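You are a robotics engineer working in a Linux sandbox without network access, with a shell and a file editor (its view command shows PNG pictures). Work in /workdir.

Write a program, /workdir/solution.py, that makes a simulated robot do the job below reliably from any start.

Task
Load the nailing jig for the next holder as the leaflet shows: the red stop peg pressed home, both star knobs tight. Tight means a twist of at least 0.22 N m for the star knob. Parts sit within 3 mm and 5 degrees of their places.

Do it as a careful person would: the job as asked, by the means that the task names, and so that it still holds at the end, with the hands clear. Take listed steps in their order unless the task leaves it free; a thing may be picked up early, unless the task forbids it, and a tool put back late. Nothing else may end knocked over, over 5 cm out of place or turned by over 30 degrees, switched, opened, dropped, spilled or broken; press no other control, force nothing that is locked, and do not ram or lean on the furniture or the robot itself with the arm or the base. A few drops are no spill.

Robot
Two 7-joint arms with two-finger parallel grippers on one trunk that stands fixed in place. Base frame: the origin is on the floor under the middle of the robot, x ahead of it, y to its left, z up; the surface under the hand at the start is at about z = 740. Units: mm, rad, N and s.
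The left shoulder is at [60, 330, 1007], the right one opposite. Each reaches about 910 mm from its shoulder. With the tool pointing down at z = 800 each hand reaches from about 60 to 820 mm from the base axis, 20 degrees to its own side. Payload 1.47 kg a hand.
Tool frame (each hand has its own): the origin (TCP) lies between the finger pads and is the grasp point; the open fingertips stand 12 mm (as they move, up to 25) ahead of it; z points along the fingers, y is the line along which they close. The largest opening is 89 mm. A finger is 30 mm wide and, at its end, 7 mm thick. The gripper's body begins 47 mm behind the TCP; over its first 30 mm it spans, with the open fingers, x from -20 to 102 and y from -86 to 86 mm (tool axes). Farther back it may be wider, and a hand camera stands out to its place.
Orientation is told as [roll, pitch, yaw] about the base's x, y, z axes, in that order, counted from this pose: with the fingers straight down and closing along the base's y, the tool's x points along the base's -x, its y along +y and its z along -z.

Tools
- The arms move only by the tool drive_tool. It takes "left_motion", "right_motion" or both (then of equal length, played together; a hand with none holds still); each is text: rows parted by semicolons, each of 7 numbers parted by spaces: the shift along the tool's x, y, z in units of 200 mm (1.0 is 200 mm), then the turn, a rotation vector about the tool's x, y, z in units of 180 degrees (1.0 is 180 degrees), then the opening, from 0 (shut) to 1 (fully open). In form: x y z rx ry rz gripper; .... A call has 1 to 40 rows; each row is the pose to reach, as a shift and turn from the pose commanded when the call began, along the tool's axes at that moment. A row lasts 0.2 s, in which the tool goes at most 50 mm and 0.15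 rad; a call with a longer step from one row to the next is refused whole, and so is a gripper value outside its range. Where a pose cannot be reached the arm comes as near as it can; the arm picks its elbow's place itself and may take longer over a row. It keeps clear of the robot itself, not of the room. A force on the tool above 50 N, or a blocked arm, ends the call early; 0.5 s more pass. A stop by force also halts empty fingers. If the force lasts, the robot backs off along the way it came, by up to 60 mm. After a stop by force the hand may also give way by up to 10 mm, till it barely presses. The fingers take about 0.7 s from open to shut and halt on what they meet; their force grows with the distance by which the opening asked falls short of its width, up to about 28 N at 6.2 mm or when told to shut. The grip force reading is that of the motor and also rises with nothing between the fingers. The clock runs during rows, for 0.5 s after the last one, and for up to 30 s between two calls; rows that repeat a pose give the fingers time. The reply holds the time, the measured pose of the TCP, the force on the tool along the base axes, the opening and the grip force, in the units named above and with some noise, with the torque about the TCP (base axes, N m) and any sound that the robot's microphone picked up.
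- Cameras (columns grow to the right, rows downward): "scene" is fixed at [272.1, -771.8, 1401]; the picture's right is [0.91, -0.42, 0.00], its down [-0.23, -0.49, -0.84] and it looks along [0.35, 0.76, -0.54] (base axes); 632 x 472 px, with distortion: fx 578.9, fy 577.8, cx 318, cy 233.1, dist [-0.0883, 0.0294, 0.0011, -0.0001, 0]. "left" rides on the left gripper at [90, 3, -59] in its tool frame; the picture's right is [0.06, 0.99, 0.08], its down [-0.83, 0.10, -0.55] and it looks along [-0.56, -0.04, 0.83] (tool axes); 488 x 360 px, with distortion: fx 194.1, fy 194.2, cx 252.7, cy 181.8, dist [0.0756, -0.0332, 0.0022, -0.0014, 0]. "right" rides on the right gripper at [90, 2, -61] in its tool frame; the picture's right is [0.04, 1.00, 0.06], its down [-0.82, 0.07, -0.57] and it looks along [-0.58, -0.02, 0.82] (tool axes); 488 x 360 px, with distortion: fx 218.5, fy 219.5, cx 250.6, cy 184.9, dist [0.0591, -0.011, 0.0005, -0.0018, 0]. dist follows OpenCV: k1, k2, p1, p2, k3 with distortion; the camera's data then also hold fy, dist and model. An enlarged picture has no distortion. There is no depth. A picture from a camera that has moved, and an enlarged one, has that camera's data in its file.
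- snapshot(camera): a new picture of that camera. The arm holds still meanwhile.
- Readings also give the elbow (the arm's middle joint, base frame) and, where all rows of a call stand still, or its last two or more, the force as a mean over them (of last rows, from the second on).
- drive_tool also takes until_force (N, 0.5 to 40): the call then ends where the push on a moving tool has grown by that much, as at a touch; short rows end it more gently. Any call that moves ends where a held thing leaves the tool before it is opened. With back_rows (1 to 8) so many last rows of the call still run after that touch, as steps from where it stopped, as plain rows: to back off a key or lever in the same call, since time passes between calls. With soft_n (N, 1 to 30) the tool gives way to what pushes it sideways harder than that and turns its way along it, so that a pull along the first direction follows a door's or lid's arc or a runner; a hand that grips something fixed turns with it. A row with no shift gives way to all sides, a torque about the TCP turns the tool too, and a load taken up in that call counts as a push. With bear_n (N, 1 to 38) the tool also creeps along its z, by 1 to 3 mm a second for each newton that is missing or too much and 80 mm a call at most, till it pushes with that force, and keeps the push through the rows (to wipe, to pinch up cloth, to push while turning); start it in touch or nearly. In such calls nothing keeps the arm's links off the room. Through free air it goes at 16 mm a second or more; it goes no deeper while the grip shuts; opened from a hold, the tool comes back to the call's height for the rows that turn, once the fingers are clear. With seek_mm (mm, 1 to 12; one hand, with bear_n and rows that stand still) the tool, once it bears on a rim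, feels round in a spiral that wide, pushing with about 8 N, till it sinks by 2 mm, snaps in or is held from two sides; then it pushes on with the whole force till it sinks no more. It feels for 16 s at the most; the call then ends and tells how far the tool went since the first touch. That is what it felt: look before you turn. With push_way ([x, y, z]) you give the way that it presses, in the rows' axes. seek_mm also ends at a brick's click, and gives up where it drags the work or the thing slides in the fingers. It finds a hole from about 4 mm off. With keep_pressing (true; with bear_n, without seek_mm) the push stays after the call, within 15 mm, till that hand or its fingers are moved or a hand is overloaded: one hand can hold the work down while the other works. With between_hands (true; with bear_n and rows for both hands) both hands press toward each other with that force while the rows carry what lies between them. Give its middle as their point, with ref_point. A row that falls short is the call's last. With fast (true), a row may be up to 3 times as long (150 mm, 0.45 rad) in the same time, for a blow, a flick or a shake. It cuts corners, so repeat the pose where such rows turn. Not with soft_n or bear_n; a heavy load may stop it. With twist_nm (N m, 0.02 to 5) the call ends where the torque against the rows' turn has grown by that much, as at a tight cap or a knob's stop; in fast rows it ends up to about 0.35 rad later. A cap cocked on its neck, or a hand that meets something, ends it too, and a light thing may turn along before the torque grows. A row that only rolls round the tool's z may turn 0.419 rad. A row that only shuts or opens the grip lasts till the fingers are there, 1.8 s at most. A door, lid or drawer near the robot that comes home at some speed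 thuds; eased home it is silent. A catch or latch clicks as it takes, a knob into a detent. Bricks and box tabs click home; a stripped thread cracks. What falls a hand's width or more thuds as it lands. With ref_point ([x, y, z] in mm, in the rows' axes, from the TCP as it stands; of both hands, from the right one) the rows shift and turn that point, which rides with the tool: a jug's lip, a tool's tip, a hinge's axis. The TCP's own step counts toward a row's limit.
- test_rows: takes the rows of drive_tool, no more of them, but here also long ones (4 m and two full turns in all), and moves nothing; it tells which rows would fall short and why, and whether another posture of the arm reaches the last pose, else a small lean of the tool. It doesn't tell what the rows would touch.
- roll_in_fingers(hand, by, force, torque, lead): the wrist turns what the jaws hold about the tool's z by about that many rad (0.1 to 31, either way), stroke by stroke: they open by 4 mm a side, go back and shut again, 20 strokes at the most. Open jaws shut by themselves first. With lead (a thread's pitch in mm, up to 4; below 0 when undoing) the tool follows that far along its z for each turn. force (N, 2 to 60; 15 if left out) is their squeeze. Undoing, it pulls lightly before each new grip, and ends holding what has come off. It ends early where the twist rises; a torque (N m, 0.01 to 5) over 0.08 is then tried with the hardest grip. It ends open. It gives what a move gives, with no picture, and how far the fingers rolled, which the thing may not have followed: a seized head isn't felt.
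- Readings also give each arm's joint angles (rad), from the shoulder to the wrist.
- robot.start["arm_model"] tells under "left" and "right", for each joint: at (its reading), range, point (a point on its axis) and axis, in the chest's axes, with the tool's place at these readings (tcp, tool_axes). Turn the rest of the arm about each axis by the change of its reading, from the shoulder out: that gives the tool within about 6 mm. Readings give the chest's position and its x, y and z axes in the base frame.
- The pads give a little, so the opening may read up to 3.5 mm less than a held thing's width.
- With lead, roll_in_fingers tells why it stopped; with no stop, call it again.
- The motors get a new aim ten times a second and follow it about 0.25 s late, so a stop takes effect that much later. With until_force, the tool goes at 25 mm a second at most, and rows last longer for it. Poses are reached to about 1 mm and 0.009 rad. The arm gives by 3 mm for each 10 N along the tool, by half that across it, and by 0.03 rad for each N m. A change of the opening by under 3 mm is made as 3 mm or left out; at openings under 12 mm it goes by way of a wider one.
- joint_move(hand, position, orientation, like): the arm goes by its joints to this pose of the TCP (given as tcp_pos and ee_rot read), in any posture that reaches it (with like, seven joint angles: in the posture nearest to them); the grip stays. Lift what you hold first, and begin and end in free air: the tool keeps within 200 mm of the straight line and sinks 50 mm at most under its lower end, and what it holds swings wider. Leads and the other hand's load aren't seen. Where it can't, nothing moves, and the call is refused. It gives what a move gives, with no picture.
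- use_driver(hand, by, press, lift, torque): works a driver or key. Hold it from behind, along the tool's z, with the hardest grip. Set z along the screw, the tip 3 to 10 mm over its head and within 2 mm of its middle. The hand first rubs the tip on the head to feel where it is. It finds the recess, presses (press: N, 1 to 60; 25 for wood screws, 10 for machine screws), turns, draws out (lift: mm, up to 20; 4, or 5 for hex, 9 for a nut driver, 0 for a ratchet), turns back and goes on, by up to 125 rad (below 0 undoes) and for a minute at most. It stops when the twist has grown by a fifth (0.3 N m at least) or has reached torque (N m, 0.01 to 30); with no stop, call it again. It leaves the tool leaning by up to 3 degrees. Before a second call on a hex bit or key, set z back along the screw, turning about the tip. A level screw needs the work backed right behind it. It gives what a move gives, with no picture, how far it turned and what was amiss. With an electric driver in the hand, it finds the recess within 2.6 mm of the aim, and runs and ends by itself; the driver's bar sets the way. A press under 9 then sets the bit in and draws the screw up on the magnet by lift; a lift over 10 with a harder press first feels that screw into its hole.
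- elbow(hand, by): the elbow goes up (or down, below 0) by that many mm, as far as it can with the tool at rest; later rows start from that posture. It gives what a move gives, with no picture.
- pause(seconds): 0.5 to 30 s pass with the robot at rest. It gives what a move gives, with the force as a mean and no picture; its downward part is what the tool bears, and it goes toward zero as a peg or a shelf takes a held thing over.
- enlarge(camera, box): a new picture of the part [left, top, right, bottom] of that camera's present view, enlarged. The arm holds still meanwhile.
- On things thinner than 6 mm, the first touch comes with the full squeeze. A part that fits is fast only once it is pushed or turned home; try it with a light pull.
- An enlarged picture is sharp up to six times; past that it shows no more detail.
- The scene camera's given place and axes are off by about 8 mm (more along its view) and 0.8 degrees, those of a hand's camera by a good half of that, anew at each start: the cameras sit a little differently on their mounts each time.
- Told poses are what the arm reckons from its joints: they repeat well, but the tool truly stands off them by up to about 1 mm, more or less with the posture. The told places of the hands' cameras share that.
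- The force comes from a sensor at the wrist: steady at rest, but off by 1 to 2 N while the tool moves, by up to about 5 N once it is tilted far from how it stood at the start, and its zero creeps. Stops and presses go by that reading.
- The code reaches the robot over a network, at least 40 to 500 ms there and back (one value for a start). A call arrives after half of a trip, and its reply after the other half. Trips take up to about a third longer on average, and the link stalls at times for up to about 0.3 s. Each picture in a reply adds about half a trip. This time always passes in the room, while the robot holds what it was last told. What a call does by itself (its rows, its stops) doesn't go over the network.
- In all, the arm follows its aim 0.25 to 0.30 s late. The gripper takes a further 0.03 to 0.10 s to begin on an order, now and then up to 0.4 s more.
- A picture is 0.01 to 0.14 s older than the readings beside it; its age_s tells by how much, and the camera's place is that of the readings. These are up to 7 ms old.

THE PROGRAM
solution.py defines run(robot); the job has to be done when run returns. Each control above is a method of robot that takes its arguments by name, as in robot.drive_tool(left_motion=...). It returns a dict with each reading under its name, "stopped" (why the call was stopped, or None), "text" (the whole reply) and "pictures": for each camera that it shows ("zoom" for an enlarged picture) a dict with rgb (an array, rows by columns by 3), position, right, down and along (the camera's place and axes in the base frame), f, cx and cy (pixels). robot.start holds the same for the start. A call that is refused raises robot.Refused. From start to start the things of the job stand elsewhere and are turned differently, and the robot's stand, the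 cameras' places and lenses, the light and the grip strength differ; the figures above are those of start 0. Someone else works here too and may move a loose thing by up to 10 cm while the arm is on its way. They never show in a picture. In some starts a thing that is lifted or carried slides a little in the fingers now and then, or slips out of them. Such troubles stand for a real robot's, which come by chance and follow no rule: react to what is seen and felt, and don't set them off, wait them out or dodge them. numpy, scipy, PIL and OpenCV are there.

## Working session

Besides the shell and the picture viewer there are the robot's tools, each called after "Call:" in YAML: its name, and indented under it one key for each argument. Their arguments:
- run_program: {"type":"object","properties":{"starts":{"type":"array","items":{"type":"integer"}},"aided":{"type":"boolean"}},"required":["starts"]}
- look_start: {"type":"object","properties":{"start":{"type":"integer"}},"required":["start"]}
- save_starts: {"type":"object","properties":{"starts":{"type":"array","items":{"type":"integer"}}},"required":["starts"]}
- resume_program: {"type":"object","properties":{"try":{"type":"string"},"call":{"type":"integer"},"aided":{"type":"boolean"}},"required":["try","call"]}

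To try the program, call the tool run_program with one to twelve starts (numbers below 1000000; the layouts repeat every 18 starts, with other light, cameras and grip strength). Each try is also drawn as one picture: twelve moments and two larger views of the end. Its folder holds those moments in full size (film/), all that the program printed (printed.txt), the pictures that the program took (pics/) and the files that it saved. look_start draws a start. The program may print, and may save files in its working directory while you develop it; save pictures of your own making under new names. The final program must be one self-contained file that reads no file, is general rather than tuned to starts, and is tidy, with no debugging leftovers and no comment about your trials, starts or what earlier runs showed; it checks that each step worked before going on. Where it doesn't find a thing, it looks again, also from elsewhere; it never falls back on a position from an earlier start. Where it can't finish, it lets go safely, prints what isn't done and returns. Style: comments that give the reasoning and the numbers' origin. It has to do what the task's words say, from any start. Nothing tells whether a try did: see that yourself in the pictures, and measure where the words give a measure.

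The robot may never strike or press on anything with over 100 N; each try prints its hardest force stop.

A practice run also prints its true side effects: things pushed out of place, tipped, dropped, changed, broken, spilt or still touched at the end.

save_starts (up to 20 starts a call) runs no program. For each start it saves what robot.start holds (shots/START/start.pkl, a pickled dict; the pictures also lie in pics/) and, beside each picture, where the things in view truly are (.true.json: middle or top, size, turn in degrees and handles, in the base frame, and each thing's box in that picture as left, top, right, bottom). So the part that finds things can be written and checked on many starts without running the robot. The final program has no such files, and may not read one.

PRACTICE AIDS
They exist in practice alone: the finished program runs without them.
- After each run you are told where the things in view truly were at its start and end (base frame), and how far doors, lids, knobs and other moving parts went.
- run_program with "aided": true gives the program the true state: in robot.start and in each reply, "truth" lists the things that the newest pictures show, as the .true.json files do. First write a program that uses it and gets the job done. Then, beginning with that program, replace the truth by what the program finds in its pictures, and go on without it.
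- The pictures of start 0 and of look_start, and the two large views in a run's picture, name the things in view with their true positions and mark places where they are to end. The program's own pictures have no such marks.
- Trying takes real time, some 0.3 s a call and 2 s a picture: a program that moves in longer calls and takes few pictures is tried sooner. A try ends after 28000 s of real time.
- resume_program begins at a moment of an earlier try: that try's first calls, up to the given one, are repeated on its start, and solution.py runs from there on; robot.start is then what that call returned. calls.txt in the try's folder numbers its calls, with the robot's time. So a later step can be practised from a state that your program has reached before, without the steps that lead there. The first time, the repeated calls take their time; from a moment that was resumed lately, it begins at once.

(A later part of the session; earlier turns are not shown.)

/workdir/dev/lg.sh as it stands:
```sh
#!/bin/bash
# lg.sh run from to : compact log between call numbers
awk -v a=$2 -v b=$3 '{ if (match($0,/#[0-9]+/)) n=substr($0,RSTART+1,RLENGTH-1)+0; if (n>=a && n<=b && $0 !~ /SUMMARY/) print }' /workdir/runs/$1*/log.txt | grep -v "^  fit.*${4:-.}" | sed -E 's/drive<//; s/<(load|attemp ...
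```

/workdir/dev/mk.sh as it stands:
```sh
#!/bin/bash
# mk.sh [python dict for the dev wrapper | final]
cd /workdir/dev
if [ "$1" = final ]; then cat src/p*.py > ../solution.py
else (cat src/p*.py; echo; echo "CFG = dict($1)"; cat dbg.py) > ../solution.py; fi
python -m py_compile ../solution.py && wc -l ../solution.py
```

View /workdir/runs/036_start50/film.png

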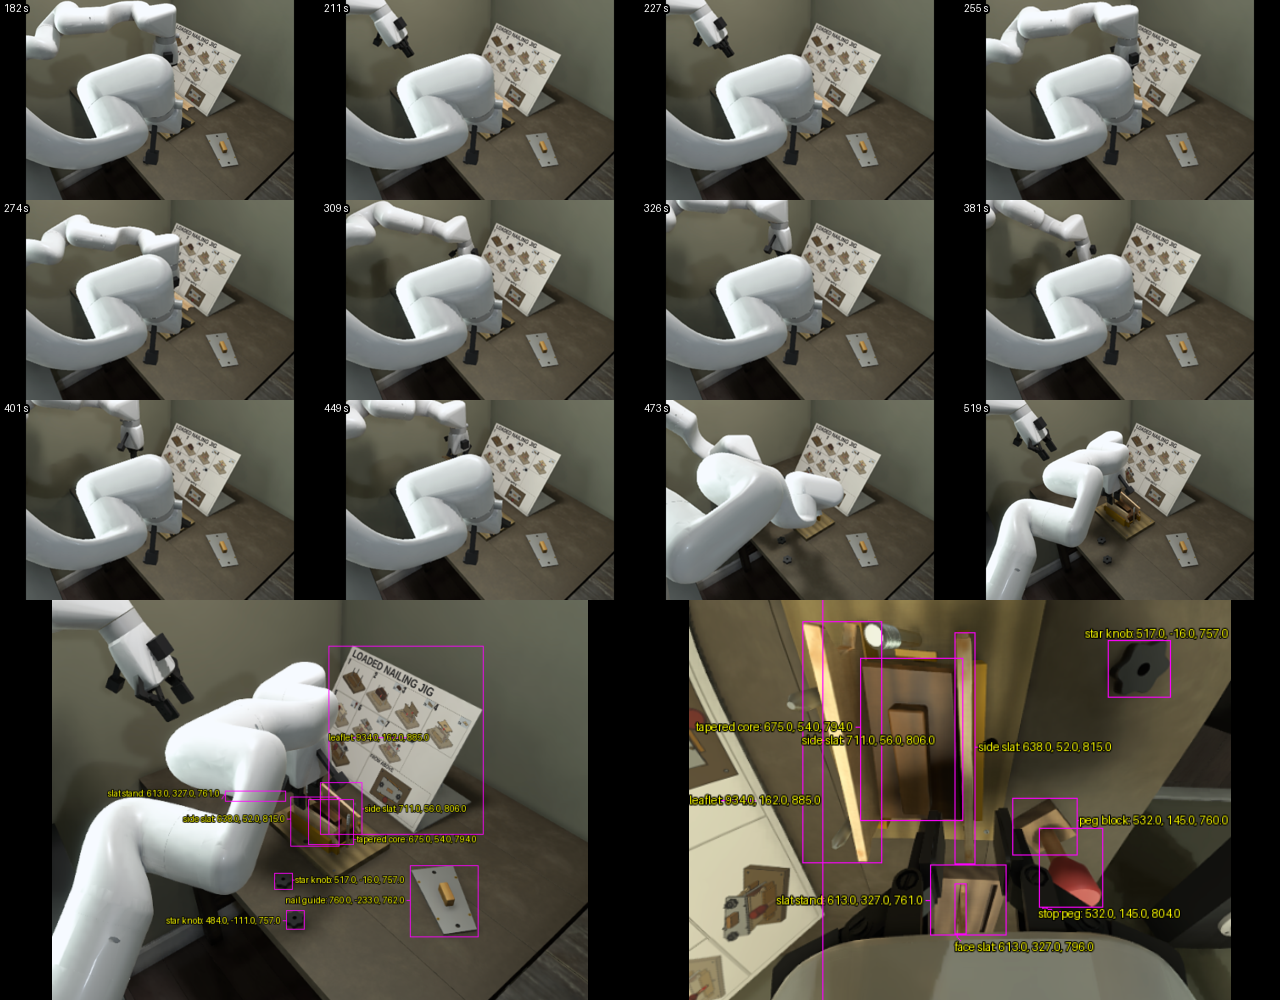

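```bash
cd /workdir/dev; cp -r src src_v8; df -h /workdir | tail -1; du -sh ../runs; ./mk.sh ""
```

```text
/dev/vda        252G  9.8G   72G  12% /
8.1G	../runs
2175 ../solution.py
```

Call:
run_program:
  starts: [61,62,63,64,65,66,67,68,69,70,71,72]

```text
start 61: the program ran to its end; ended at 947 s after 417 calls; force stops 0; side effects: none; picture: runs/037_start61/film.png
truly, at the start (base frame, mm): side slat middle [566.0, 249.0, 776.0], turned -76.0 degrees; side slat middle [648.0, 268.0, 776.0], turned 104.0 degrees; tapered core middle [591.0, -217.0, 773.0], turned -92.0 degrees; face slat middle [607.0, 259.0, 792.0], turned 104.0 degrees; nail guide middle [723.0, -269.0, 759.0], turned -105.0 degrees; stop peg middle [522.0, 34.0, 799.0], turned -29.0 degrees; star knob middle [473.0, -38.0, 754.0], turned -80.0 degrees; star knob middle [497.0, -101.0, 754.0], turned -70.0 degrees; peg block middle [522.0, 34.0, 756.0], turned -64.0 degrees; slat stand middle [607.0, 258.0, 757.0], turned -76.0 degrees
truly, at the end (base frame, mm): side slat middle [713.0, -15.0, 801.0], turned -96.0 degrees; side slat middle [643.0, -14.0, 801.0], turned -87.0 degrees; tapered core middle [678.0, -15.0, 790.0], turned -91.0 degrees; face slat middle [678.0, -14.0, 835.0], turned -91.0 degrees; nail guide middle [677.0, -15.0, 852.0], turned -92.0 degrees; stop peg middle [619.0, -13.0, 796.0], turned -31.0 degrees; star knob middle [676.0, -82.0, 852.0], turned -32.0 degrees; star knob middle [679.0, 52.0, 852.0], turned 29.0 degrees; slat stand middle [606.0, 258.0, 757.0], turned -76.0 degrees; peg block middle [522.0, 34.0, 756.0], turned -64.0 degrees
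steps 14 calls 417 cpu 99 | #297 Could not seat the left knob: it is no longer where it was. | #417 The jig is loaded.

start 62: the program ran to its end; ended at 937 s after 400 calls; force stops 0; side effects: none; picture: runs/037_start62/film.png
truly, at the start (base frame, mm): side slat middle [634.0, 249.0, 778.0], turned -86.0 degrees; side slat middle [592.0, 246.0, 778.0], turned -86.0 degrees; tapered core middle [541.0, -237.0, 775.0], turned -113.0 degrees; face slat middle [677.0, 250.0, 795.0], turned -86.0 degrees; nail guide middle [682.0, -240.0, 761.0], turned -73.0 degrees; stop peg middle [468.0, 134.0, 802.0], turned 147.0 degrees; star knob middle [503.0, -5.0, 756.0], turned -52.0 degrees; star knob middle [547.0, -31.0, 756.0], turned -86.0 degrees; peg block middle [468.0, 134.0, 758.0], turned -126.0 degrees; slat stand middle [634.0, 248.0, 759.0], turned -86.0 degrees
truly, at the end (base frame, mm): side slat middle [617.0, 6.0, 804.0], turned -85.0 degrees; side slat middle [688.0, 6.0, 804.0], turned -95.0 degrees; tapered core middle [652.0, 5.0, 792.0], turned -90.0 degrees; face slat middle [653.0, 5.0, 838.0], turned -90.0 degrees; nail guide middle [653.0, 5.0, 855.0], turned -90.0 degrees; stop peg middle [593.0, 5.0, 798.0], turned 147.0 degrees; star knob middle [652.0, 73.0, 855.0], turned 99.0 degrees; star knob middle [652.0, -63.0, 855.0], turned 44.0 degrees; peg block middle [468.0, 134.0, 758.0], turned -126.0 degrees; slat stand middle [633.0, 247.0, 759.0], turned -85.0 degrees
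steps 14 calls 400 cpu 85 | #400 The jig is loaded.

start 63: the program ran to its end; ended at 857 s after 423 calls; force stops 0; side effects: none; picture: runs/037_start63/film.png
truly, at the start (base frame, mm): side slat middle [653.0, 180.0, 776.0], turned -112.0 degrees; side slat middle [696.0, 161.0, 776.0], turned 68.0 degrees; tapered core middle [508.0, -288.0, 774.0], turned -95.0 degrees; face slat middle [611.0, 198.0, 795.0], turned 68.0 degrees; nail guide middle [657.0, -292.0, 758.0], turned -90.0 degrees; stop peg middle [511.0, 14.0, 803.0], turned 178.0 degrees; star knob middle [453.0, -52.0, 753.0], turned -105.0 degrees; star knob middle [422.0, -152.0, 753.0], turned -77.0 degrees; peg block middle [511.0, 14.0, 755.0], turned -107.0 degrees
truly, at the end (base frame, mm): side slat middle [686.0, -64.0, 804.0], turned -101.0 degrees; side slat middle [610.0, -56.0, 804.0], turned -91.0 degrees; tapered core middle [648.0, -60.0, 792.0], turned -96.0 degrees; face slat middle [648.0, -62.0, 842.0], turned -96.0 degrees; nail guide middle [647.0, -62.0, 860.0], turned -96.0 degrees; stop peg middle [584.0, -54.0, 798.0], turned 170.0 degrees; star knob middle [640.0, -134.0, 861.0], turned -40.0 degrees; star knob middle [655.0, 13.0, 861.0], turned 33.0 degrees; slat stand middle [652.0, 180.0, 756.0], turned -115.0 degrees; peg block middle [511.0, 14.0, 755.0], turned -107.0 degrees
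steps 14 calls 423 cpu 92 | #423 The jig is loaded.

start 64: the program ran to its end; ended at 957 s after 400 calls; force stops 0; side effects: none; picture: runs/037_start64/film.png
truly, at the start (base frame, mm): side slat middle [610.0, 314.0, 772.0], turned -70.0 degrees; side slat middle [570.0, 299.0, 772.0], turned -70.0 degrees; tapered core middle [570.0, -253.0, 770.0], turned -66.0 degrees; face slat middle [650.0, 327.0, 789.0], turned -70.0 degrees; nail guide middle [756.0, -203.0, 756.0], turned -91.0 degrees; stop peg middle [486.0, 87.0, 797.0], turned 111.0 degrees; star knob middle [483.0, -18.0, 750.0], turned -104.0 degrees; star knob middle [548.0, -29.0, 750.0], turned -52.0 degrees; peg block middle [486.0, 87.0, 753.0], turned -60.0 degrees; slat stand middle [610.0, 313.0, 754.0], turned -70.0 degrees
truly, at the end (base frame, mm): side slat middle [618.0, 30.0, 798.0], turned -83.0 degrees; side slat middle [689.0, 34.0, 798.0], turned -93.0 degrees; tapered core middle [653.0, 32.0, 787.0], turned -88.0 degrees; face slat middle [654.0, 33.0, 833.0], turned -88.0 degrees; nail guide middle [653.0, 32.0, 850.0], turned -88.0 degrees; stop peg middle [594.0, 30.0, 793.0], turned 111.0 degrees; star knob middle [651.0, 100.0, 851.0], turned 5.0 degrees; star knob middle [656.0, -37.0, 851.0], turned -59.0 degrees; peg block middle [486.0, 87.0, 753.0], turned -60.0 degrees; slat stand middle [609.0, 313.0, 754.0], turned -69.0 degrees
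steps 14 calls 400 cpu 84 | #400 The jig is loaded.

start 65: the program ran to its end; ended at 963 s after 399 calls; force stops 0; side effects: none; picture: runs/037_start65/film.png
truly, at the start (base frame, mm): side slat middle [596.0, 242.0, 767.0], turned 62.0 degrees; side slat middle [522.0, 283.0, 767.0], turned -118.0 degrees; tapered core middle [529.0, -230.0, 764.0], turned -102.0 degrees; face slat middle [559.0, 263.0, 783.0], turned 62.0 degrees; nail guide middle [707.0, -275.0, 750.0], turned -79.0 degrees; stop peg middle [460.0, 16.0, 790.0], turned 80.0 degrees; star knob middle [481.0, -39.0, 745.0], turned -71.0 degrees; star knob middle [449.0, -111.0, 745.0], turned -84.0 degrees; peg block middle [460.0, 16.0, 747.0], turned -84.0 degrees
truly, at the end (base frame, mm): side slat middle [624.0, -13.0, 792.0], turned -87.0 degrees; side slat middle [695.0, -14.0, 792.0], turned -96.0 degrees; tapered core middle [660.0, -14.0, 781.0], turned -91.0 degrees; face slat middle [660.0, -13.0, 826.0], turned -92.0 degrees; nail guide middle [659.0, -13.0, 843.0], turned -92.0 degrees; stop peg middle [602.0, -12.0, 787.0], turned 76.0 degrees; star knob middle [661.0, 53.0, 843.0], turned 116.0 degrees; star knob middle [658.0, -81.0, 843.0], turned 44.0 degrees; slat stand middle [558.0, 264.0, 748.0], turned -119.0 degrees; peg block middle [460.0, 16.0, 747.0], turned -84.0 degrees
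steps 14 calls 399 cpu 89 | #399 The jig is loaded.

start 66: the program ran to its end; ended at 883 s after 395 calls; force stops 1, the hardest at 50 N; side effects: none; picture: runs/037_start66/film.png
truly, at the start (base frame, mm): side slat middle [609.0, 243.0, 765.0], turned -81.0 degrees; side slat middle [651.0, 249.0, 765.0], turned -81.0 degrees; tapered core middle [550.0, -304.0, 762.0], turned -54.0 degrees; face slat middle [566.0, 235.0, 782.0], turned -81.0 degrees; nail guide middle [708.0, -322.0, 748.0], turned -97.0 degrees; stop peg middle [477.0, 54.0, 789.0], turned -121.0 degrees; star knob middle [577.0, -185.0, 743.0], turned -121.0 degrees; star knob middle [480.0, -125.0, 743.0], turned -86.0 degrees; peg block middle [477.0, 54.0, 745.0], turned -89.0 degrees; slat stand middle [609.0, 242.0, 746.0], turned -81.0 degrees
truly, at the end (base frame, mm): side slat middle [616.0, -37.0, 791.0], turned -89.0 degrees; side slat middle [688.0, -42.0, 791.0], turned -99.0 degrees; tapered core middle [652.0, -41.0, 780.0], turned -94.0 degrees; face slat middle [652.0, -40.0, 826.0], turned -94.0 degrees; nail guide middle [651.0, -40.0, 843.0], turned -94.0 degrees; stop peg middle [592.0, -36.0, 785.0], turned -127.0 degrees; star knob middle [646.0, -109.0, 844.0], turned -165.0 degrees; star knob middle [656.0, 28.0, 844.0], turned -156.0 degrees; slat stand middle [609.0, 242.0, 746.0], turned -81.0 degrees; peg block middle [477.0, 54.0, 745.0], turned -89.0 degrees
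steps 14 calls 395 cpu 82 | #395 The jig is loaded.

start 67: the program ran to its end; ended at 937 s after 419 calls; force stops 0; side effects: none; picture: runs/037_start67/film.png
truly, at the start (base frame, mm): side slat middle [644.0, 223.0, 777.0], turned -68.0 degrees; side slat middle [688.0, 239.0, 777.0], turned 112.0 degrees; tapered core middle [469.0, -276.0, 774.0], turned -111.0 degrees; face slat middle [602.0, 206.0, 795.0], turned 112.0 degrees; nail guide middle [671.0, -345.0, 759.0], turned -98.0 degrees; stop peg middle [508.0, 59.0, 803.0], turned -37.0 degrees; star knob middle [502.0, -57.0, 753.0], turned -105.0 degrees; star knob middle [467.0, -168.0, 753.0], turned -108.0 degrees; peg block middle [508.0, 59.0, 756.0], turned -96.0 degrees
truly, at the end (base frame, mm): side slat middle [701.0, -73.0, 805.0], turned -101.0 degrees; side slat middle [624.0, -64.0, 805.0], turned -92.0 degrees; tapered core middle [663.0, -69.0, 793.0], turned -96.0 degrees; face slat middle [663.0, -69.0, 842.0], turned -96.0 degrees; nail guide middle [663.0, -68.0, 861.0], turned -96.0 degrees; stop peg middle [600.0, -62.0, 799.0], turned -44.0 degrees; star knob middle [671.0, 4.0, 861.0], turned -45.0 degrees; star knob middle [654.0, -142.0, 861.0], turned -51.0 degrees; slat stand middle [645.0, 222.0, 757.0], turned -67.0 degrees; peg block middle [508.0, 59.0, 756.0], turned -96.0 degrees
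steps 14 calls 419 cpu 138 | #419 The jig is loaded.

start 68: the program ran to its end; ended at 921 s after 398 calls; force stops 0; side effects: none; picture: runs/037_start68/film.png
truly, at the start (base frame, mm): side slat middle [657.0, 327.0, 779.0], turned 92.0 degrees; side slat middle [570.0, 326.0, 779.0], turned -88.0 degrees; tapered core middle [597.0, -177.0, 777.0], turned -82.0 degrees; face slat middle [613.0, 327.0, 796.0], turned 92.0 degrees; nail guide middle [760.0, -233.0, 762.0], turned -116.0 degrees; stop peg middle [532.0, 145.0, 804.0], turned -40.0 degrees; star knob middle [517.0, -16.0, 757.0], turned -78.0 degrees; star knob middle [484.0, -111.0, 757.0], turned -98.0 degrees; peg block middle [532.0, 145.0, 760.0], turned -43.0 degrees
truly, at the end (base frame, mm): side slat middle [710.0, 57.0, 805.0], turned -91.0 degrees; side slat middle [639.0, 52.0, 805.0], turned -81.0 degrees; tapered core middle [675.0, 54.0, 794.0], turned -86.0 degrees; face slat middle [675.0, 54.0, 841.0], turned -86.0 degrees; nail guide middle [674.0, 54.0, 858.0], turned -86.0 degrees; stop peg middle [615.0, 49.0, 800.0], turned 22.0 degrees; star knob middle [669.0, 122.0, 858.0], turned -141.0 degrees; star knob middle [679.0, -15.0, 858.0], turned 159.0 degrees; peg block middle [532.0, 145.0, 760.0], turned -43.0 degrees; slat stand middle [611.0, 327.0, 761.0], turned -89.0 degrees
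steps 14 calls 398 cpu 86 | #398 The jig is loaded.

start 69: the program ran to its end; ended at 945 s after 429 calls; force stops 0; side effects: none; picture: runs/037_start69/film.png
truly, at the start (base frame, mm): side slat middle [682.0, 247.0, 778.0], turned -111.0 degrees; side slat middle [604.0, 278.0, 778.0], turned -111.0 degrees; tapered core middle [526.0, -291.0, 776.0], turned -93.0 degrees; face slat middle [642.0, 261.0, 795.0], turned -111.0 degrees; nail guide middle [703.0, -281.0, 762.0], turned -59.0 degrees; stop peg middle [482.0, 89.0, 802.0], turned 84.0 degrees; star knob middle [500.0, -30.0, 757.0], turned -133.0 degrees; star knob middle [483.0, -99.0, 757.0], turned -98.0 degrees; peg block middle [482.0, 89.0, 759.0], turned -103.0 degrees
truly, at the end (base frame, mm): side slat middle [637.0, -29.0, 804.0], turned -88.0 degrees; side slat middle [707.0, -32.0, 804.0], turned -97.0 degrees; tapered core middle [672.0, -31.0, 793.0], turned -92.0 degrees; face slat middle [672.0, -31.0, 838.0], turned -93.0 degrees; nail guide middle [671.0, -31.0, 855.0], turned -93.0 degrees; stop peg middle [614.0, -29.0, 799.0], turned 81.0 degrees; star knob middle [675.0, 35.0, 855.0], turned -160.0 degrees; star knob middle [669.0, -99.0, 855.0], turned -164.0 degrees; peg block middle [482.0, 89.0, 759.0], turned -103.0 degrees; slat stand middle [642.0, 262.0, 760.0], turned -110.0 degrees
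steps 14 calls 429 cpu 133 | #59 Could not seat the core: it is no longer where it was. | #429 The jig is loaded.

start 70: the program ran to its end; ended at 933 s after 400 calls; force stops 1, the hardest at 50 N; side effects: none; picture: runs/037_start70/film.png
truly, at the start (base frame, mm): side slat middle [701.0, 253.0, 771.0], turned -118.0 degrees; side slat middle [663.0, 273.0, 771.0], turned -118.0 degrees; tapered core middle [577.0, -196.0, 769.0], turned -90.0 degrees; face slat middle [737.0, 232.0, 788.0], turned -118.0 degrees; nail guide middle [743.0, -204.0, 755.0], turned -88.0 degrees; stop peg middle [552.0, 141.0, 795.0], turned 79.0 degrees; star knob middle [533.0, 3.0, 750.0], turned -93.0 degrees; star knob middle [507.0, -108.0, 750.0], turned -124.0 degrees; peg block middle [552.0, 141.0, 752.0], turned -49.0 degrees; slat stand middle [700.0, 253.0, 753.0], turned -118.0 degrees
truly, at the end (base frame, mm): side slat middle [651.0, 7.0, 797.0], turned -84.0 degrees; side slat middle [722.0, 8.0, 797.0], turned -94.0 degrees; tapered core middle [686.0, 7.0, 786.0], turned -89.0 degrees; face slat middle [687.0, 8.0, 832.0], turned -89.0 degrees; nail guide middle [687.0, 7.0, 848.0], turned -89.0 degrees; stop peg middle [628.0, 6.0, 792.0], turned 144.0 degrees; star knob middle [686.0, 75.0, 849.0], turned -54.0 degrees; star knob middle [687.0, -61.0, 849.0], turned -64.0 degrees; peg block middle [552.0, 141.0, 752.0], turned -49.0 degrees; slat stand middle [700.0, 252.0, 753.0], turned -117.0 degrees
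steps 14 calls 400 cpu 91 | #400 The jig is loaded.

start 71: the program ran to its end; ended at 792 s after 590 calls; force stops 0; side effects: none; picture: runs/037_start71/film.png
truly, at the start (base frame, mm): side slat middle [748.0, 257.0, 771.0], turned 75.0 degrees; side slat middle [704.0, 268.0, 771.0], turned 75.0 degrees; tapered core middle [563.0, -223.0, 769.0], turned -87.0 degrees; face slat middle [661.0, 279.0, 789.0], turned -105.0 degrees; nail guide middle [730.0, -235.0, 754.0], turned -67.0 degrees; stop peg middle [531.0, 65.0, 797.0], turned -44.0 degrees; star knob middle [507.0, 8.0, 748.0], turned -118.0 degrees; star knob middle [492.0, -73.0, 748.0], turned -142.0 degrees; peg block middle [531.0, 65.0, 751.0], turned -96.0 degrees
truly, at the end (base frame, mm): side slat middle [710.0, 3.0, 798.0], turned -95.0 degrees; side slat middle [634.0, 3.0, 798.0], turned -85.0 degrees; tapered core middle [672.0, 2.0, 787.0], turned -90.0 degrees; face slat middle [673.0, 0.0, 835.0], turned -90.0 degrees; nail guide middle [731.0, -235.0, 754.0], turned -67.0 degrees; stop peg middle [610.0, 3.0, 793.0], turned 36.0 degrees; star knob middle [507.0, 8.0, 748.0], turned -118.0 degrees; star knob middle [492.0, -73.0, 748.0], turned -142.0 degrees; peg block middle [532.0, 66.0, 751.0], turned -96.0 degrees; slat stand middle [704.0, 269.0, 752.0], turned -105.0 degrees
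steps 6 calls 590 cpu 98 | #226 SLIP at [531.  64. 886.] | #226 Could not seat the stop peg: it has slipped out of the fingers. | #250 Could not seat the stop peg: the face slat is not in its seat. | #401 Could not seat the nail guide: it does not go into its seat. | #456 Could not seat the nail guide: it does not go into its seat. | #499 Could not seat the nail guide: the face slat is not in its seat. | #501 Could not seat the face slat: no hand can get at it as it lies. | #524 Could not seat the face slat: no hand can get at it as it lies. | #545 Could not seat the face slat: no hand can get at it as it lies. | #566 Could not seat the face slat: no hand can get at it as it lies. | #587 Could not seat the face slat: no hand can get at it as it lies. | #590 Not done: seat the face slat; seat the nail guide; seat the left knob; tighten the left knob; seat the right k

start 72: the program ran to its end; ended at 845 s after 396 calls; force stops 0; side effects: none; picture: runs/037_start72/film.png
truly, at the start (base frame, mm): side slat middle [616.0, 279.0, 772.0], turned -78.0 degrees; side slat middle [572.0, 270.0, 772.0], turned -78.0 degrees; tapered core middle [560.0, -251.0, 769.0], turned -83.0 degrees; face slat middle [661.0, 287.0, 790.0], turned -78.0 degrees; nail guide middle [689.0, -293.0, 754.0], turned -99.0 degrees; stop peg middle [476.0, 114.0, 797.0], turned 86.0 degrees; star knob middle [465.0, 6.0, 748.0], turned -91.0 degrees; star knob middle [467.0, -121.0, 748.0], turned -114.0 degrees; peg block middle [476.0, 114.0, 751.0], turned -60.0 degrees
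truly, at the end (base frame, mm): side slat middle [615.0, -3.0, 799.0], turned -87.0 degrees; side slat middle [691.0, -5.0, 799.0], turned -96.0 degrees; tapered core middle [652.0, -4.0, 787.0], turned -92.0 degrees; face slat middle [652.0, -3.0, 836.0], turned -91.0 degrees; nail guide middle [652.0, -5.0, 854.0], turned -92.0 degrees; stop peg middle [590.0, -3.0, 793.0], turned 82.0 degrees; star knob middle [654.0, 68.0, 855.0], turned -49.0 degrees; star knob middle [650.0, -78.0, 855.0], turned -68.0 degrees; peg block middle [476.0, 114.0, 751.0], turned -60.0 degrees; slat stand middle [616.0, 278.0, 752.0], turned -78.0 degrees
steps 14 calls 396 cpu 81 | #396 The jig is loaded.
```

```bash
cd /workdir/dev; W=180 ./lg.sh 037_start71 175 400 | grep -v "go<scour" | grep -v "^ fit" | head -190
```

```text
 #175 t264 l go<travel<visit [666.7 301. 963.7] yaw -105.3 tilt 10.3 F [-0.1 -0.1 -0.6] op 7.7 
 #176 t267 l swing<travel<visit<hand_over [526.2 30.7 962.] yaw -12.7 tilt 33.0 F [0.2 0.2 0.6] op 7.7 
 #177 t268 l go<hand_over [526.1 30.2 961.2] yaw -12.8 tilt 33.0 F [0.1 0.1 0.4] op 7.7 
 #178 t269 r open_to<hand_over [450. -250. 1070.1] yaw 45.0 tilt 27.9 F [-0.5 -0.5 -0.1] op 88.5 
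 #179 t271 r swing<hand_over [529.2 -106.8 983.5] yaw -20.7 tilt 58.0 F [-0.6 0.1 -0.4] op 88.5 
 see #181 sight face 0.61 at [539.4 2.2 922.8] yaw -21.1 moved [-1.12 2.68 -0.81] [-0.62 -0.4 -0.52] 
 #182 t275 r go<take<hand_over [547.6 -43.5 945.9] yaw -21.0 tilt 57.8 F [-0.3 0.1 -0.6] op 88.5 uf5 
 see #184 sight face 0.70 at [539.4 2.1 922.5] yaw -20.9 moved [0.1 -0.31 -0.12] [0.44 0.21 0.02] 
 #185 t277 r go<take<hand_over [549.3 -39.8 943.] yaw -21.0 tilt 58.2 F [-0.6 0. -0.3] op 88.5 uf5 
 #186 t280 r feel<take<hand_over [556.6 -15.8 927.2] yaw -21.0 tilt 58.2 F [-0.6 0.3 0.] op 88.5 uf5 
 #187 t282 r open_to<take<hand_over [556.2 -16.3 926.8] yaw -21.0 tilt 58.1 F [-1. -0.3 -0.2] op 81.9 
 #188 t283 l open_to<release<hand_over [526.3 30.4 961.3] yaw -12.7 tilt 33.0 F [0.1 0.1 0.7] op 21.7 
 #189 t285 l go<release<hand_over [526.6 52.8 995.4] yaw -12.7 tilt 32.9 F [0. 0.4 0.4] op 21.7 
 #190 t286 l go<hand_over [526.6 90.7 1054.] yaw -12.7 tilt 32.9 F [0.4 0. 0.9] op 21.7 
 WAY placing ('right', 'cost 2.1', 'w 81.7 op 88.8', 'tips', array([22. , 0. , -2.2]), 'tilt 0 yaw -91') cpu 0.0
 #191 t288 l swing<travel<park<visit [449.7 250.5 1070.] yaw -44.8 tilt 28.0 F [0.4 -0.6 0.4] op 21.7 
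 #192 t289 r go<travel<visit [556.1 -15.8 957.7] yaw -21.0 tilt 58.1 F [-0.6 0.3 -0.8] op 81.9 
 #193 RAISED joint_move [672.076719825788, -20.54855625751032, 925.1957717044219] [556.1 -15.8 957.7] it found no way there; nothing moved
 #194 t293 r swing<swing<travel<visit [600.1 46.5 963.] yaw 142.8 tilt 39.7 F [-0.5 1.5 -1.2] op 81.9 
 #195 RAISED joint_move [672.076719825788, -20.54855625751032, 925.1957717044219] [600.1 46.5 963.] it found no way there; nothing moved
 #196 t295 r swing<swing<swing<travel [628.3 26.7 937.7] yaw -154.8 tilt 21.3 F [-0.5 1. -1.] op 81.9 
 #197 t297 r swing<swing<swing<travel [671.7 -20.5 925.9] yaw -90.5 tilt 0.4 F [-0.6 0. -0.4] op 81.9 
 see #201 measure face 0.49 at [672.4 1.8 913.3] yaw -90.9 moved [-0.53 0.4 0.34] [-0.42 -0.26 -0.32] 
 #202 t303 r go<lower [671.9 -21.2 867.8] yaw -90.1 tilt 0.3 F [-1.1 1.3 0.4] op 81.9 uf5 
 see #206 measure face 0.53 at [672.5 1.2 854.9] yaw -90.2 moved [-0.06 0.08 -0.48] [0.4 -1.09 0.29] 
 #207 t306 r go<lower [671.5 -22. 868.1] yaw -90.6 tilt 1.2 F [0. 0.4 0.4] op 81.9 uf5 
 #208 t310 r feel<lower [672. -21.6 848.1] yaw -90.6 tilt 1.4 F [-0.6 0. 0.6] op 81.9 uf5 r16 TOUCH
 #209 t312 r open_to<release [672. -21.6 848.1] yaw -90.6 tilt 1.3 F [-0.6 0.2 -0.1] op 88.9 
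 #210 t314 r go<release [672. -21.8 888.6] yaw -90.6 tilt 1.4 F [-0.3 0. -0.6] op 88.9 
 see #214 examine face 0.57 at [672.4 0.9 835.3] yaw -90.6 moved [1.28 -0.12 -0.36] [-0.06 -0.24 0.01] 
 EXAMINE #214 face slat (array([1.47, 0.15, 0.3]), '0.1')
== step 5 seat the stop peg call #214 cpu 41
 WAY straight ('left', 'cost 0.0', 'w 39.0 op 63.0', 'tips', array([0. , 0. , 59.5]), 'tilt 0 yaw -60') cpu 0.3
 #215 t320 r swing<travel<park<pick [449.9 -250.2 1069.9] yaw 45.1 tilt 27.8 F [-0.4 -0.7 -0.1] op 88.9 
 #216 t322 l swing<travel<pick<fetch [530.2 65.9 899.8] yaw -59.8 tilt 0.1 F [-0.6 0.5 -0.1] op 21.7 
 #217 t325 l open_to<pick<fetch [530.7 64.9 899.8] yaw -59.7 tilt 0.1 F [-0.3 0. -0.6] op 63.7 
 see #219 sight peg 0.73 at [532. 64.7 761.6] yaw 1.0 moved [1.48 -0.23 -0.17] [0.16 -0.02 0.79] 
 #220 t326 l go<take<pick [531.9 64.8 880.5] yaw -59.2 tilt 0.1 F [-0.1 0.1 0.] op 63.7 uf5 
 see #222 sight peg 0.70 at [531.6 64.7 761.7] yaw 1.6 moved [-0.33 0. 0.02] [0.02 0.08 0.66] 
 #223 t328 l go<take<pick [531.4 63.5 874.5] yaw -58.3 tilt 0.5 F [-0.1 0.1 0.] op 63.7 uf5 
 #224 t331 l feel<take<pick [531.3 64.8 844.8] yaw -58.4 tilt 0.3 F [-0.3 0.1 -0.1] op 63.7 uf5 
 #225 t332 l open_to<take<pick [531.7 64.2 845.6] yaw -58.4 tilt 0.3 F [-0.3 0.4 0.] op 38.5 
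 #226 RAISED drive_tool None [531.3 64.2 885.5] it has slipped out of the fingers
Could not seat the stop peg: it has slipped out of the fingers.
 #227 t337 l recover<run [531.3 64.2 885.4] yaw -58.4 tilt 0.3 F [-0.5 0.3 -0.1] op 0.0 {'seconds': 1.5} 
 #228 t340 l go<recover [531.4 64.3 935.7] yaw -58.4 tilt 0.3 F [-0.3 0.2 -0.3] op 0.0 uf10 
== step 5 seat the stop peg call #228 cpu 41
 #229 t346 l swing<travel<visit<scour [516.5 64.5 950.] yaw 0.8 tilt 0.1 F [0. -0.1 -0.2] op 0.0 
 see #239 scour peg 0.73 at [532.7 65. 761.3] yaw -174.6 moved [532.68 64.99 761.29] [-0.04 0.13 -174.59] 
 see #240 is_there peg 0.75 at [532.5 65.1 762.] yaw -174.7 moved [-0.19 0.14 0.67] [0.16 -0.03 179.93] 
 #241 t362 l swing<travel<park<visit [449.6 249.9 1070.1] yaw -44.8 tilt 28.2 F [0.2 -0.4 0.3] op 0.0 
 #242 t368 r swing<travel<visit<review [652.3 3. 940.2] yaw -10.0 tilt 0.2 F [-0.5 0.1 0.2] op 88.9 
 see #246 examine face 0.59 at [671.3 1.1 836.1] yaw -90.8 moved [0.79 -0.51 0.66] [-0.57 -0.04 -0.17] 
 EXAMINE #246 face slat (array([2.26, -0.36, 0.97]), '0.6')
 see #250 examine face 0.59 at [671.3 1. 836.2] yaw -90.8 moved [0.02 -0.02 -0.01] [0.04 0.03 0.02] 
 EXAMINE #250 face slat (array([2.27, -0.37, 0.95]), '0.5')
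Could not seat the stop peg: the face slat is not in its seat.
 #251 t373 l recover<run [449.7 249.8 1070.] yaw -44.9 tilt 28.1 F [0.2 -0.3 0.7] op 0.0 {'seconds': 1.5} 
 #252 t375 r go<recover [652.5 3.3 990.] yaw -10.0 tilt 0.2 F [-0.5 0. 0.4] op 88.9 uf10 
== step 4 seat the face slat call #252 cpu 45
 WAY straight ('left', 'cost 3.3', 'w 83.0 op 88.8', 'tips', array([14. , 0. , -2.2]), 'tilt 1 yaw -91') cpu 0.2
 #253 t382 r swing<travel<park<pick [450. -250.1 1069.6] yaw 45.0 tilt 28.1 F [0. -0.7 0.2] op 88.9 
 #254 t384 l swing<travel<pick<fetch [671.6 -13.6 899.9] yaw -90.6 tilt 0.8 F [-0.5 0.5 -0.1] op 0.0 
 #255 t386 l open_to<pick<fetch [671.6 -13.2 899.8] yaw -90.6 tilt 0.8 F [-0.3 0.4 -0.1] op 88.9 
 see #257 sight face 0.70 at [673. -0.3 834.9] yaw -90.4 moved [1.29 1.65 -1.24] [0.41 -0.46 0.4] 
 #258 t388 l go<take<pick [672.7 -13.7 882.] yaw -90.6 tilt 0.4 F [-0.4 0.4 -0.2] op 88.9 uf5 
 see #260 sight face 0.62 at [672.8 -0.4 834.9] yaw -90.3 moved [0.16 -0.15 -0.04] [0.41 -0. 0.06] 
 #261 t389 l go<take<pick [672.1 -13.9 876.8] yaw -90.3 tilt 0.7 F [-0.3 0.1 -0.5] op 88.9 uf5 
 #262 t392 l feel<take<pick [673.3 -14.2 847.2] yaw -90.3 tilt 0.7 F [-0.1 -0.1 -0.2] op 88.9 uf5 
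 #263 t394 l open_to<take<pick [672.9 -14.2 847.2] yaw -90.3 tilt 0.7 F [0.1 -0.3 -0.1] op 83.3 
 #264 t396 l go<pick<fetch [673.2 -14.5 886.7] yaw -90.3 tilt 0.7 F [-0.6 0.2 -1.2] op 83.3 uf35 
 WAY placing ('left', 'cost 3.3', 'w 83.0 op 88.8', 'tips', array([14. , 0. , -2.2]), 'tilt 0 yaw -91') cpu 0.0
 #265 t397 l go<travel<visit [673.2 -14.5 891.] yaw -90.3 tilt 0.6 F [-0.3 0.5 -0.4] op 83.3 
 #266 t398 l swing<travel<visit<lower [671.6 -10.5 891.1] yaw -90.7 tilt 0.4 F [0.2 -0.4 -1.2] op 83.3 
 see #270 measure face 0.59 at [672. 3.7 879.2] yaw -90.9 moved [-0.24 0.28 0.23] [0.15 0.33 -0.15] 
 #271 t402 l go<lower [672.6 -12. 866.5] yaw -90.6 tilt 0.5 F [-0.3 0.1 -0.7] op 83.3 uf5 
 see #275 measure face 0.67 at [673.3 2.1 854.2] yaw -90.8 moved [-0.07 0.28 -0.25] [-0.81 0.44 -0.03] 
 #276 t405 l go<lower [672. -12.1 866.5] yaw -90.3 tilt 0.9 F [-0.3 0. -1.] op 83.3 uf5 
 #277 t409 l feel<lower [672.3 -12.5 847.4] yaw -90.3 tilt 0.9 F [-0.9 0.5 3.9] op 83.3 uf5 
 #278 t411 l open_to<release [672.1 -12.5 847.4] yaw -90.3 tilt 0.9 F [-0.3 0.2 -0.1] op 88.9 
 #279 t413 l go<release [671. -12. 883.5] yaw -90.2 tilt 1.3 F [-0.4 0.1 -0.4] op 88.9 
 see #283 examine face 0.59 at [672.3 1.8 834.9] yaw -90.4 moved [-0.13 -0.64 -0.06] [-0.51 -0.19 0.11] 
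 EXAMINE #283 face slat (array([0.14, -0.29, 0.47]), '0.8')
== step 5 seat the stop peg call #283 cpu 51
 WAY straight ('left', 'cost 0.0', 'w 39.0 op 63.0', 'tips', array([0. , 0. , 59.5]), 'tilt 0 yaw -85') cpu 0.3
 #284 t415 l go<travel<pick [671.3 -11.8 888.1] yaw -90.3 tilt 1.3 F [-0.3 0. -0.1] op 88.9 
 #285 t417 l swing<travel<pick<fetch [532.4 65.2 887.1] yaw -84.7 tilt 0.1 F [-0.2 0.4 -0.2] op 88.9 
 #286 t419 l open_to<pick<fetch [532.4 64.8 886.9] yaw -84.7 tilt 0.1 F [-0.2 0.7 -0.4] op 62.6 
 see #288 sight peg 0.73 at [532.2 65.1 761.7] yaw 6.0 moved [-0.24 0.01 -0.3] [0.13 -0.34 0.66] 
 #289 t420 l go<take<pick [531.5 64.9 879.7] yaw -84.2 tilt 0.5 F [-0.6 0.2 -0.1] op 62.6 uf5 
 see #291 sight peg 0.72 at [532.3 64.8 761.6] yaw 6.7 moved [0.02 -0.32 -0.06] [0.01 0.02 0.69] 
 #292 t422 l go<take<pick [531.7 64.8 875.1] yaw -83.1 tilt 0.4 F [-0.3 0.3 -0.4] op 62.6 uf5 
 #293 t425 l feel<take<pick [531.7 64.4 844.5] yaw -83.2 tilt 0.5 F [-0.3 0.2 -0.2] op 62.6 uf5 
 #294 t426 l open_to<take<pick [532.2 64.5 844.8] yaw -83.2 tilt 0.2 F [-0.4 0.3 -0.3] op 38.5 
 #295 t428 l go<pick<fetch [531.7 64.6 884.6] yaw -83.2 tilt 0.1 F [0. 0.4 -0.6] op 38.5 uf35 
 WAY placing ('left', 'cost 0.0', 'w 39.0 op 55.0', 'tips', array([0. , 0. , 59.5]), 'tilt 0 yaw -1') cpu 0.1
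 #296 t430 l go<travel<visit [531.5 65. 971.1] yaw -83.2 tilt 0.2 F [-0.1 0.4 -0.6] op 38.5 
 #297 t436 l swing<travel<visit<lower [610.4 2.5 970.1] yaw -0.7 tilt 0.2 F [-0.2 0.1 -0.6] op 38.5 
 see #301 measure peg 0.57 at [610.3 3.3 887.3] yaw 89.2 moved [0.33 0.29 0.35] [0.12 -0.15 -0.03] 
 #302 t444 l go<lower [610.2 2.1 857.7] yaw -0.7 tilt 0.3 F [-0.3 0. -0.8] op 38.5 uf8 
 see #306 measure peg 0.60 at [609.6 2.4 774.6] yaw 89.2 moved [0.01 0.08 -0.27] [0.22 -0.03 -0.] 
 #307 t446 l go<lower [609.9 1. 859.1] yaw -0.2 tilt 0.7 F [-0.3 0. -0.8] op 38.5 uf8 
 #308 t449 l feel<lower [611.5 2. 846.7] yaw -0.2 tilt 0.7 F [1.3 0.2 -5.3] op 38.5 uf8 r12 TOUCH
 #309 t450 l open_to<release [611.4 1.7 846.7] yaw -0.2 tilt 0.6 F [-0.5 0.3 0.] op 55.3 
 #310 t452 l go<release [610.5 1.7 889.3] yaw -0.2 tilt 0.6 F [-0.3 0.3 -0.5] op 55.3 
 see #314 examine peg 0.65 at [610.7 1.7 763.8] yaw 90.0 moved [-0.33 0.96 0.21] [0.83 -0.18 0.41] 
 EXAMINE #314 stop peg (array([-0.07, 0.25, 5.66]), '0.7')
== step 6 press the stop peg home call #314 cpu 54
 #315 t455 l go<travel<visit [610.4 1.9 897.2] yaw -0.2 tilt 0.6 F [-0.3 0.3 -0.5] op 55.3 
 #316 t461 l swing<travel<visit<press [610.2 1.5 900.5] yaw -75.5 tilt 0.2 F [-0.2 -0.1 -0.4] op 55.3 
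 #317 t462 l open_to<press [610.2 1.6 900.6] yaw -75.5 tilt 0.2 F [-0.2 0. -0.4] op 0.0 
 #318 t464 l go<press [610.1 1.7 879.6] yaw -75.5 tilt 0.2 F [0. 0.2 -0.2] op 0.0 uf3 
 #319 t466 l feel<press [611. 1.2 871.9] yaw -75.5 tilt 0.2 F [-0.3 0.2 -0.3] op 0.0 uf3 r9 TOUCH
 #320 t468 l rest_force<press [610.5 1.5 871.9] yaw -75.5 tilt 0.2 F [-0.3 0. -0.4] op 0.0 
 #321 t469 l press [611.1 1.3 871.9] yaw -75.5 tilt 0.3 F [-0.7 0.3 3.3] op 0.0 
 #322 t470 l press [611.3 2.1 871.4] yaw -75.4 tilt 0.5 F [-0.9 0.9 8.] op 0.0 
 #323 t471 l press [611.1 1.9 870.8] yaw -75.4 tilt 0.6 F [-1.2 1.6 11.4] op 0.0 
 #324 t472 l press [611. 1.2 870.1] yaw -75.4 tilt 0.8 F [-1.1 2.3 14.6] op 0.0 
 #325 t474 l press [610.1 1.7 865.9] yaw -75.3 tilt 0.7 F [-1.6 2. 14.3] op 0.0 heard: snap
 #326 t475 l press [610.1 1.5 865.9] yaw -75.4 tilt 0.8 F [-3.6 3.1 18.5] op 0.0 
 #327 t476 l press [610.1 1.7 865.8] yaw -75.4 tilt 1.0 F [-4.3 2.8 22.] op 0.0 
 #328 t477 l press [610.1 1.8 865.8] yaw -75.4 tilt 1.2 F [-4.7 3.1 27.1] op 0.0 
 #329 t479 l go<press [610.8 1.7 871.5] yaw -75.5 tilt 0.2 F [-0.4 0.1 -0.4] op 0.0 
 #330 t480 l go<press [610.5 1. 905.8] yaw -75.5 tilt 0.3 F [-0.1 0.3 -0.5] op 0.0 
 #331 t482 l open_to<press [611. 1.7 905.7] yaw -75.5 tilt 0.3 F [-0.3 0.2 -0.2] op 59.8 
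 see #335 examine peg 0.63 at [610.7 2.1 758.3] yaw -90.3 moved [0.06 -0.14 -5.61] [0.39 1.45 179.61] 
 EXAMINE #335 stop peg (array([-0.15, 0.32, 0.05]), '0.2')
== step 7 seat the nail guide call #335 cpu 54
 WAY straight ('right', 'cost 0.7', 'w 17.8 op 41.8', 'tips', array([0. , 0. , 9.4]), 'tilt 1 yaw -68') cpu 0.1
 #336 t485 l swing<travel<park<pick [449.6 249.8 1069.4] yaw -44.9 tilt 28.3 F [0.3 -0.6 0.2] op 59.8 
 #337 t491 r swing<travel<pick<fetch [727.5 -237. 886.9] yaw -67.9 tilt 0.7 F [-0.6 0.2 -0.2] op 88.9 
 #338 t492 r open_to<pick<fetch [727.7 -236.7 887.4] yaw -67.9 tilt 0.7 F [-0.1 0.2 0.] op 42.0 
 see #340 sight guide 0.79 at [729.9 -234. 740.8] yaw -68.0 moved [-0.96 3.67 -0.57] [0.29 -0.27 -0.12] 
 #341 t496 r go<take<pick [729.6 -233.8 809.7] yaw -67.9 tilt 0.3 F [-0.3 0. 0.5] op 42.0 uf5 
 see #343 sight guide 0.81 at [729.8 -234.4 740.6] yaw -68.0 moved [0.37 -0.26 -0.24] [0.12 -0.01 -0.04] 
 #344 t498 r go<take<pick [730.1 -234.8 805.2] yaw -67.9 tilt 0.3 F [-0.2 0.2 0.1] op 42.0 uf5 
 #345 t501 r feel<take<pick [730.1 -234.3 774.9] yaw -67.9 tilt 0.3 F [-0.2 0.3 0.2] op 42.0 uf5 
 #346 t502 r open_to<take<pick [729.8 -234.7 774.1] yaw -68.3 tilt 0.1 F [0. -0.1 0.2] op 17.8 
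 #347 t504 r go<pick<fetch [729.8 -234.9 815.] yaw -68.1 tilt 0.1 F [-0.6 0.1 -2.3] op 17.8 uf35 
 WAY placing ('right', 'cost 0.7', 'w 17.8 op 41.8', 'tips', array([0. , 0. , 9.4]), 'tilt 0 yaw -91') cpu 0.0
 #348 t506 r go<travel<visit [729.6 -234.8 909.4] yaw -68.1 tilt 0.1 F [-0.4 0.2 -2.5] op 17.8 
 #349 t508 r swing<travel<visit<lower [672.1 1.3 908.9] yaw -90.4 tilt 0.0 F [-0.5 0. -2.4] op 17.8 
 see #353 measure guide 0.61 at [672.3 1.5 875.4] yaw -91.1 moved [0.13 0.16 0.02] [0.05 0.04 -0.94] 
 #354 t512 r go<lower [672.2 0.7 891.7] yaw -90.0 tilt 0.0 F [-0.2 0.2 -2.2] op 17.8 uf6 
 see #358 measure guide 0.54 at [672.1 0.9 858.1] yaw -90.7 moved [0. -0.28 -0.08] [0.7 0.01 0.] 
 #359 t515 r go<lower [672.3 -0.2 891.8] yaw -90.0 tilt 0.7 F [-0.5 0.2 -2.] op 17.8 uf6 
 #360 t517 r feel<lower [672.3 -0.3 887.5] yaw -90.0 tilt 0.6 F [-0.7 -0.1 -1.2] op 17.8 uf6 r8 TOUCH
 #361 t518 r go<lower [672.1 -0.3 893.9] yaw -90.0 tilt 0.5 F [-0.5 0.4 -2.4] op 17.8 
 #362 t518 r go<lower [672.6 0. 890.7] yaw -90.0 tilt 1.3 F [0. 0.6 -1.9] op 17.8 uf6 
 see #366 measure guide 0.60 at [671.9 -0. 857.1] yaw -90.7 moved [-0.02 0.05 -0.02] [-0.19 0.05 -0.01] 
 #367 t521 r go<lower [672.6 -1.9 890.6] yaw -90.0 tilt 1.1 F [-0.4 0.5 -2.] op 17.8 uf6 
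 #368 t523 r feel<lower [672.1 -2.2 887.5] yaw -90.0 tilt 0.5 F [-0.8 0. -1.2] op 17.8 uf6 r7 TOUCH
 #369 t524 r go<lower [672.2 -2.1 893.7] yaw -90.1 tilt 0.4 F [-0.1 0.5 -2.5] op 17.8 
 #370 t524 r go<lower [672.8 -1.4 890.7] yaw -89.5 tilt 1.0 F [-0.3 0.3 -2.3] op 17.8 uf6 
 see #374 measure guide 0.58 at [672.3 -1.6 857.1] yaw -90.2 moved [-0.01 -0.05 0.] [0.12 0.1 -0.] 
 #375 t527 r go<lower [674.2 -3. 891.5] yaw -89.5 tilt 0.9 F [-0.3 0.3 -2.2] op 17.8 uf6 
 #376 t529 r feel<lower [673.8 -2.9 887.4] yaw -89.6 tilt 0.5 F [-0.4 0.3 -1.4] op 17.8 uf6 r8 TOUCH
 #377 t530 r go<lower [673.5 -3.4 893.1] yaw -89.9 tilt 1.1 F [-0.5 0.4 -2.2] op 17.8 
 #378 t531 r go<lower [672.3 -3.7 891.3] yaw -89.9 tilt 1.1 F [-0.5 0.2 -2.1] op 17.8 uf6 
 see #382 measure guide 0.57 at [671.7 -3.8 857.8] yaw -90.6 moved [-0.03 -0.01 0.07] [0.06 0.08 0.02] 
 #383 t533 r go<lower [671.5 -3.4 892.] yaw -89.9 tilt 0.9 F [-0.5 0.5 -2.1] op 17.8 uf6 
 #384 t535 r feel<lower [671.6 -3.3 887.5] yaw -89.9 tilt 1.0 F [-0.7 0.4 -0.6] op 17.8 uf6 r7 TOUCH
 #385 t536 r go<lower [670.7 -3.6 892.8] yaw -89.9 tilt 1.1 F [-0.6 0.3 -2.5] op 17.8 
 #386 t537 r go<lower [672.4 -3.3 891.5] yaw -89.9 tilt 0.9 F [-0.3 0.3 -1.6] op 17.8 uf6 
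 see #390 measure guide 0.52 at [671.5 -3.3 857.9] yaw -90.6 moved [-0.03 -0.29 -0.1] [0.85 0.16 0.02] 
 #391 t539 r go<lower [672.1 -4.2 891.3] yaw -90.4 tilt 1.6 F [-0.1 0.1 -2.4] op 17.8 uf6 
 #392 t542 r feel<lower [672.9 -3.7 887.5] yaw -90.5 tilt 1.3 F [-0.2 0.5 -1.9] op 17.8 uf6 r8 TOUCH
 #393 t542 r go<lower [672.8 -3.9 893.8] yaw -90.4 tilt 2.0 F [-0.4 0.1 -2.4] op 17.8 
 #394 t543 r go<lower [672.9 -4.7 890.9] yaw -89.9 tilt 2.0 F [-0.1 0.3 -2.6] op 17.8 uf6 
 see #398 measure guide 0.47 at [671.5 -4.9 857.4] yaw -90.5 moved [-0.04 0.03 0.08] [0.01 0.11 0.02] 
 #399 t546 r go<lower [673.3 -6.3 890.9] yaw -89.9 tilt 2.0 F [-0.2 0.5 -2.4] op 17.8 uf6 
 #400 t548 r feel<lower [673.3 -5.7 887.5] yaw -89.9 tilt 2.0 F [-0.3 0.5 -1.7] op 17.8 uf6 r7 TOUCH
```

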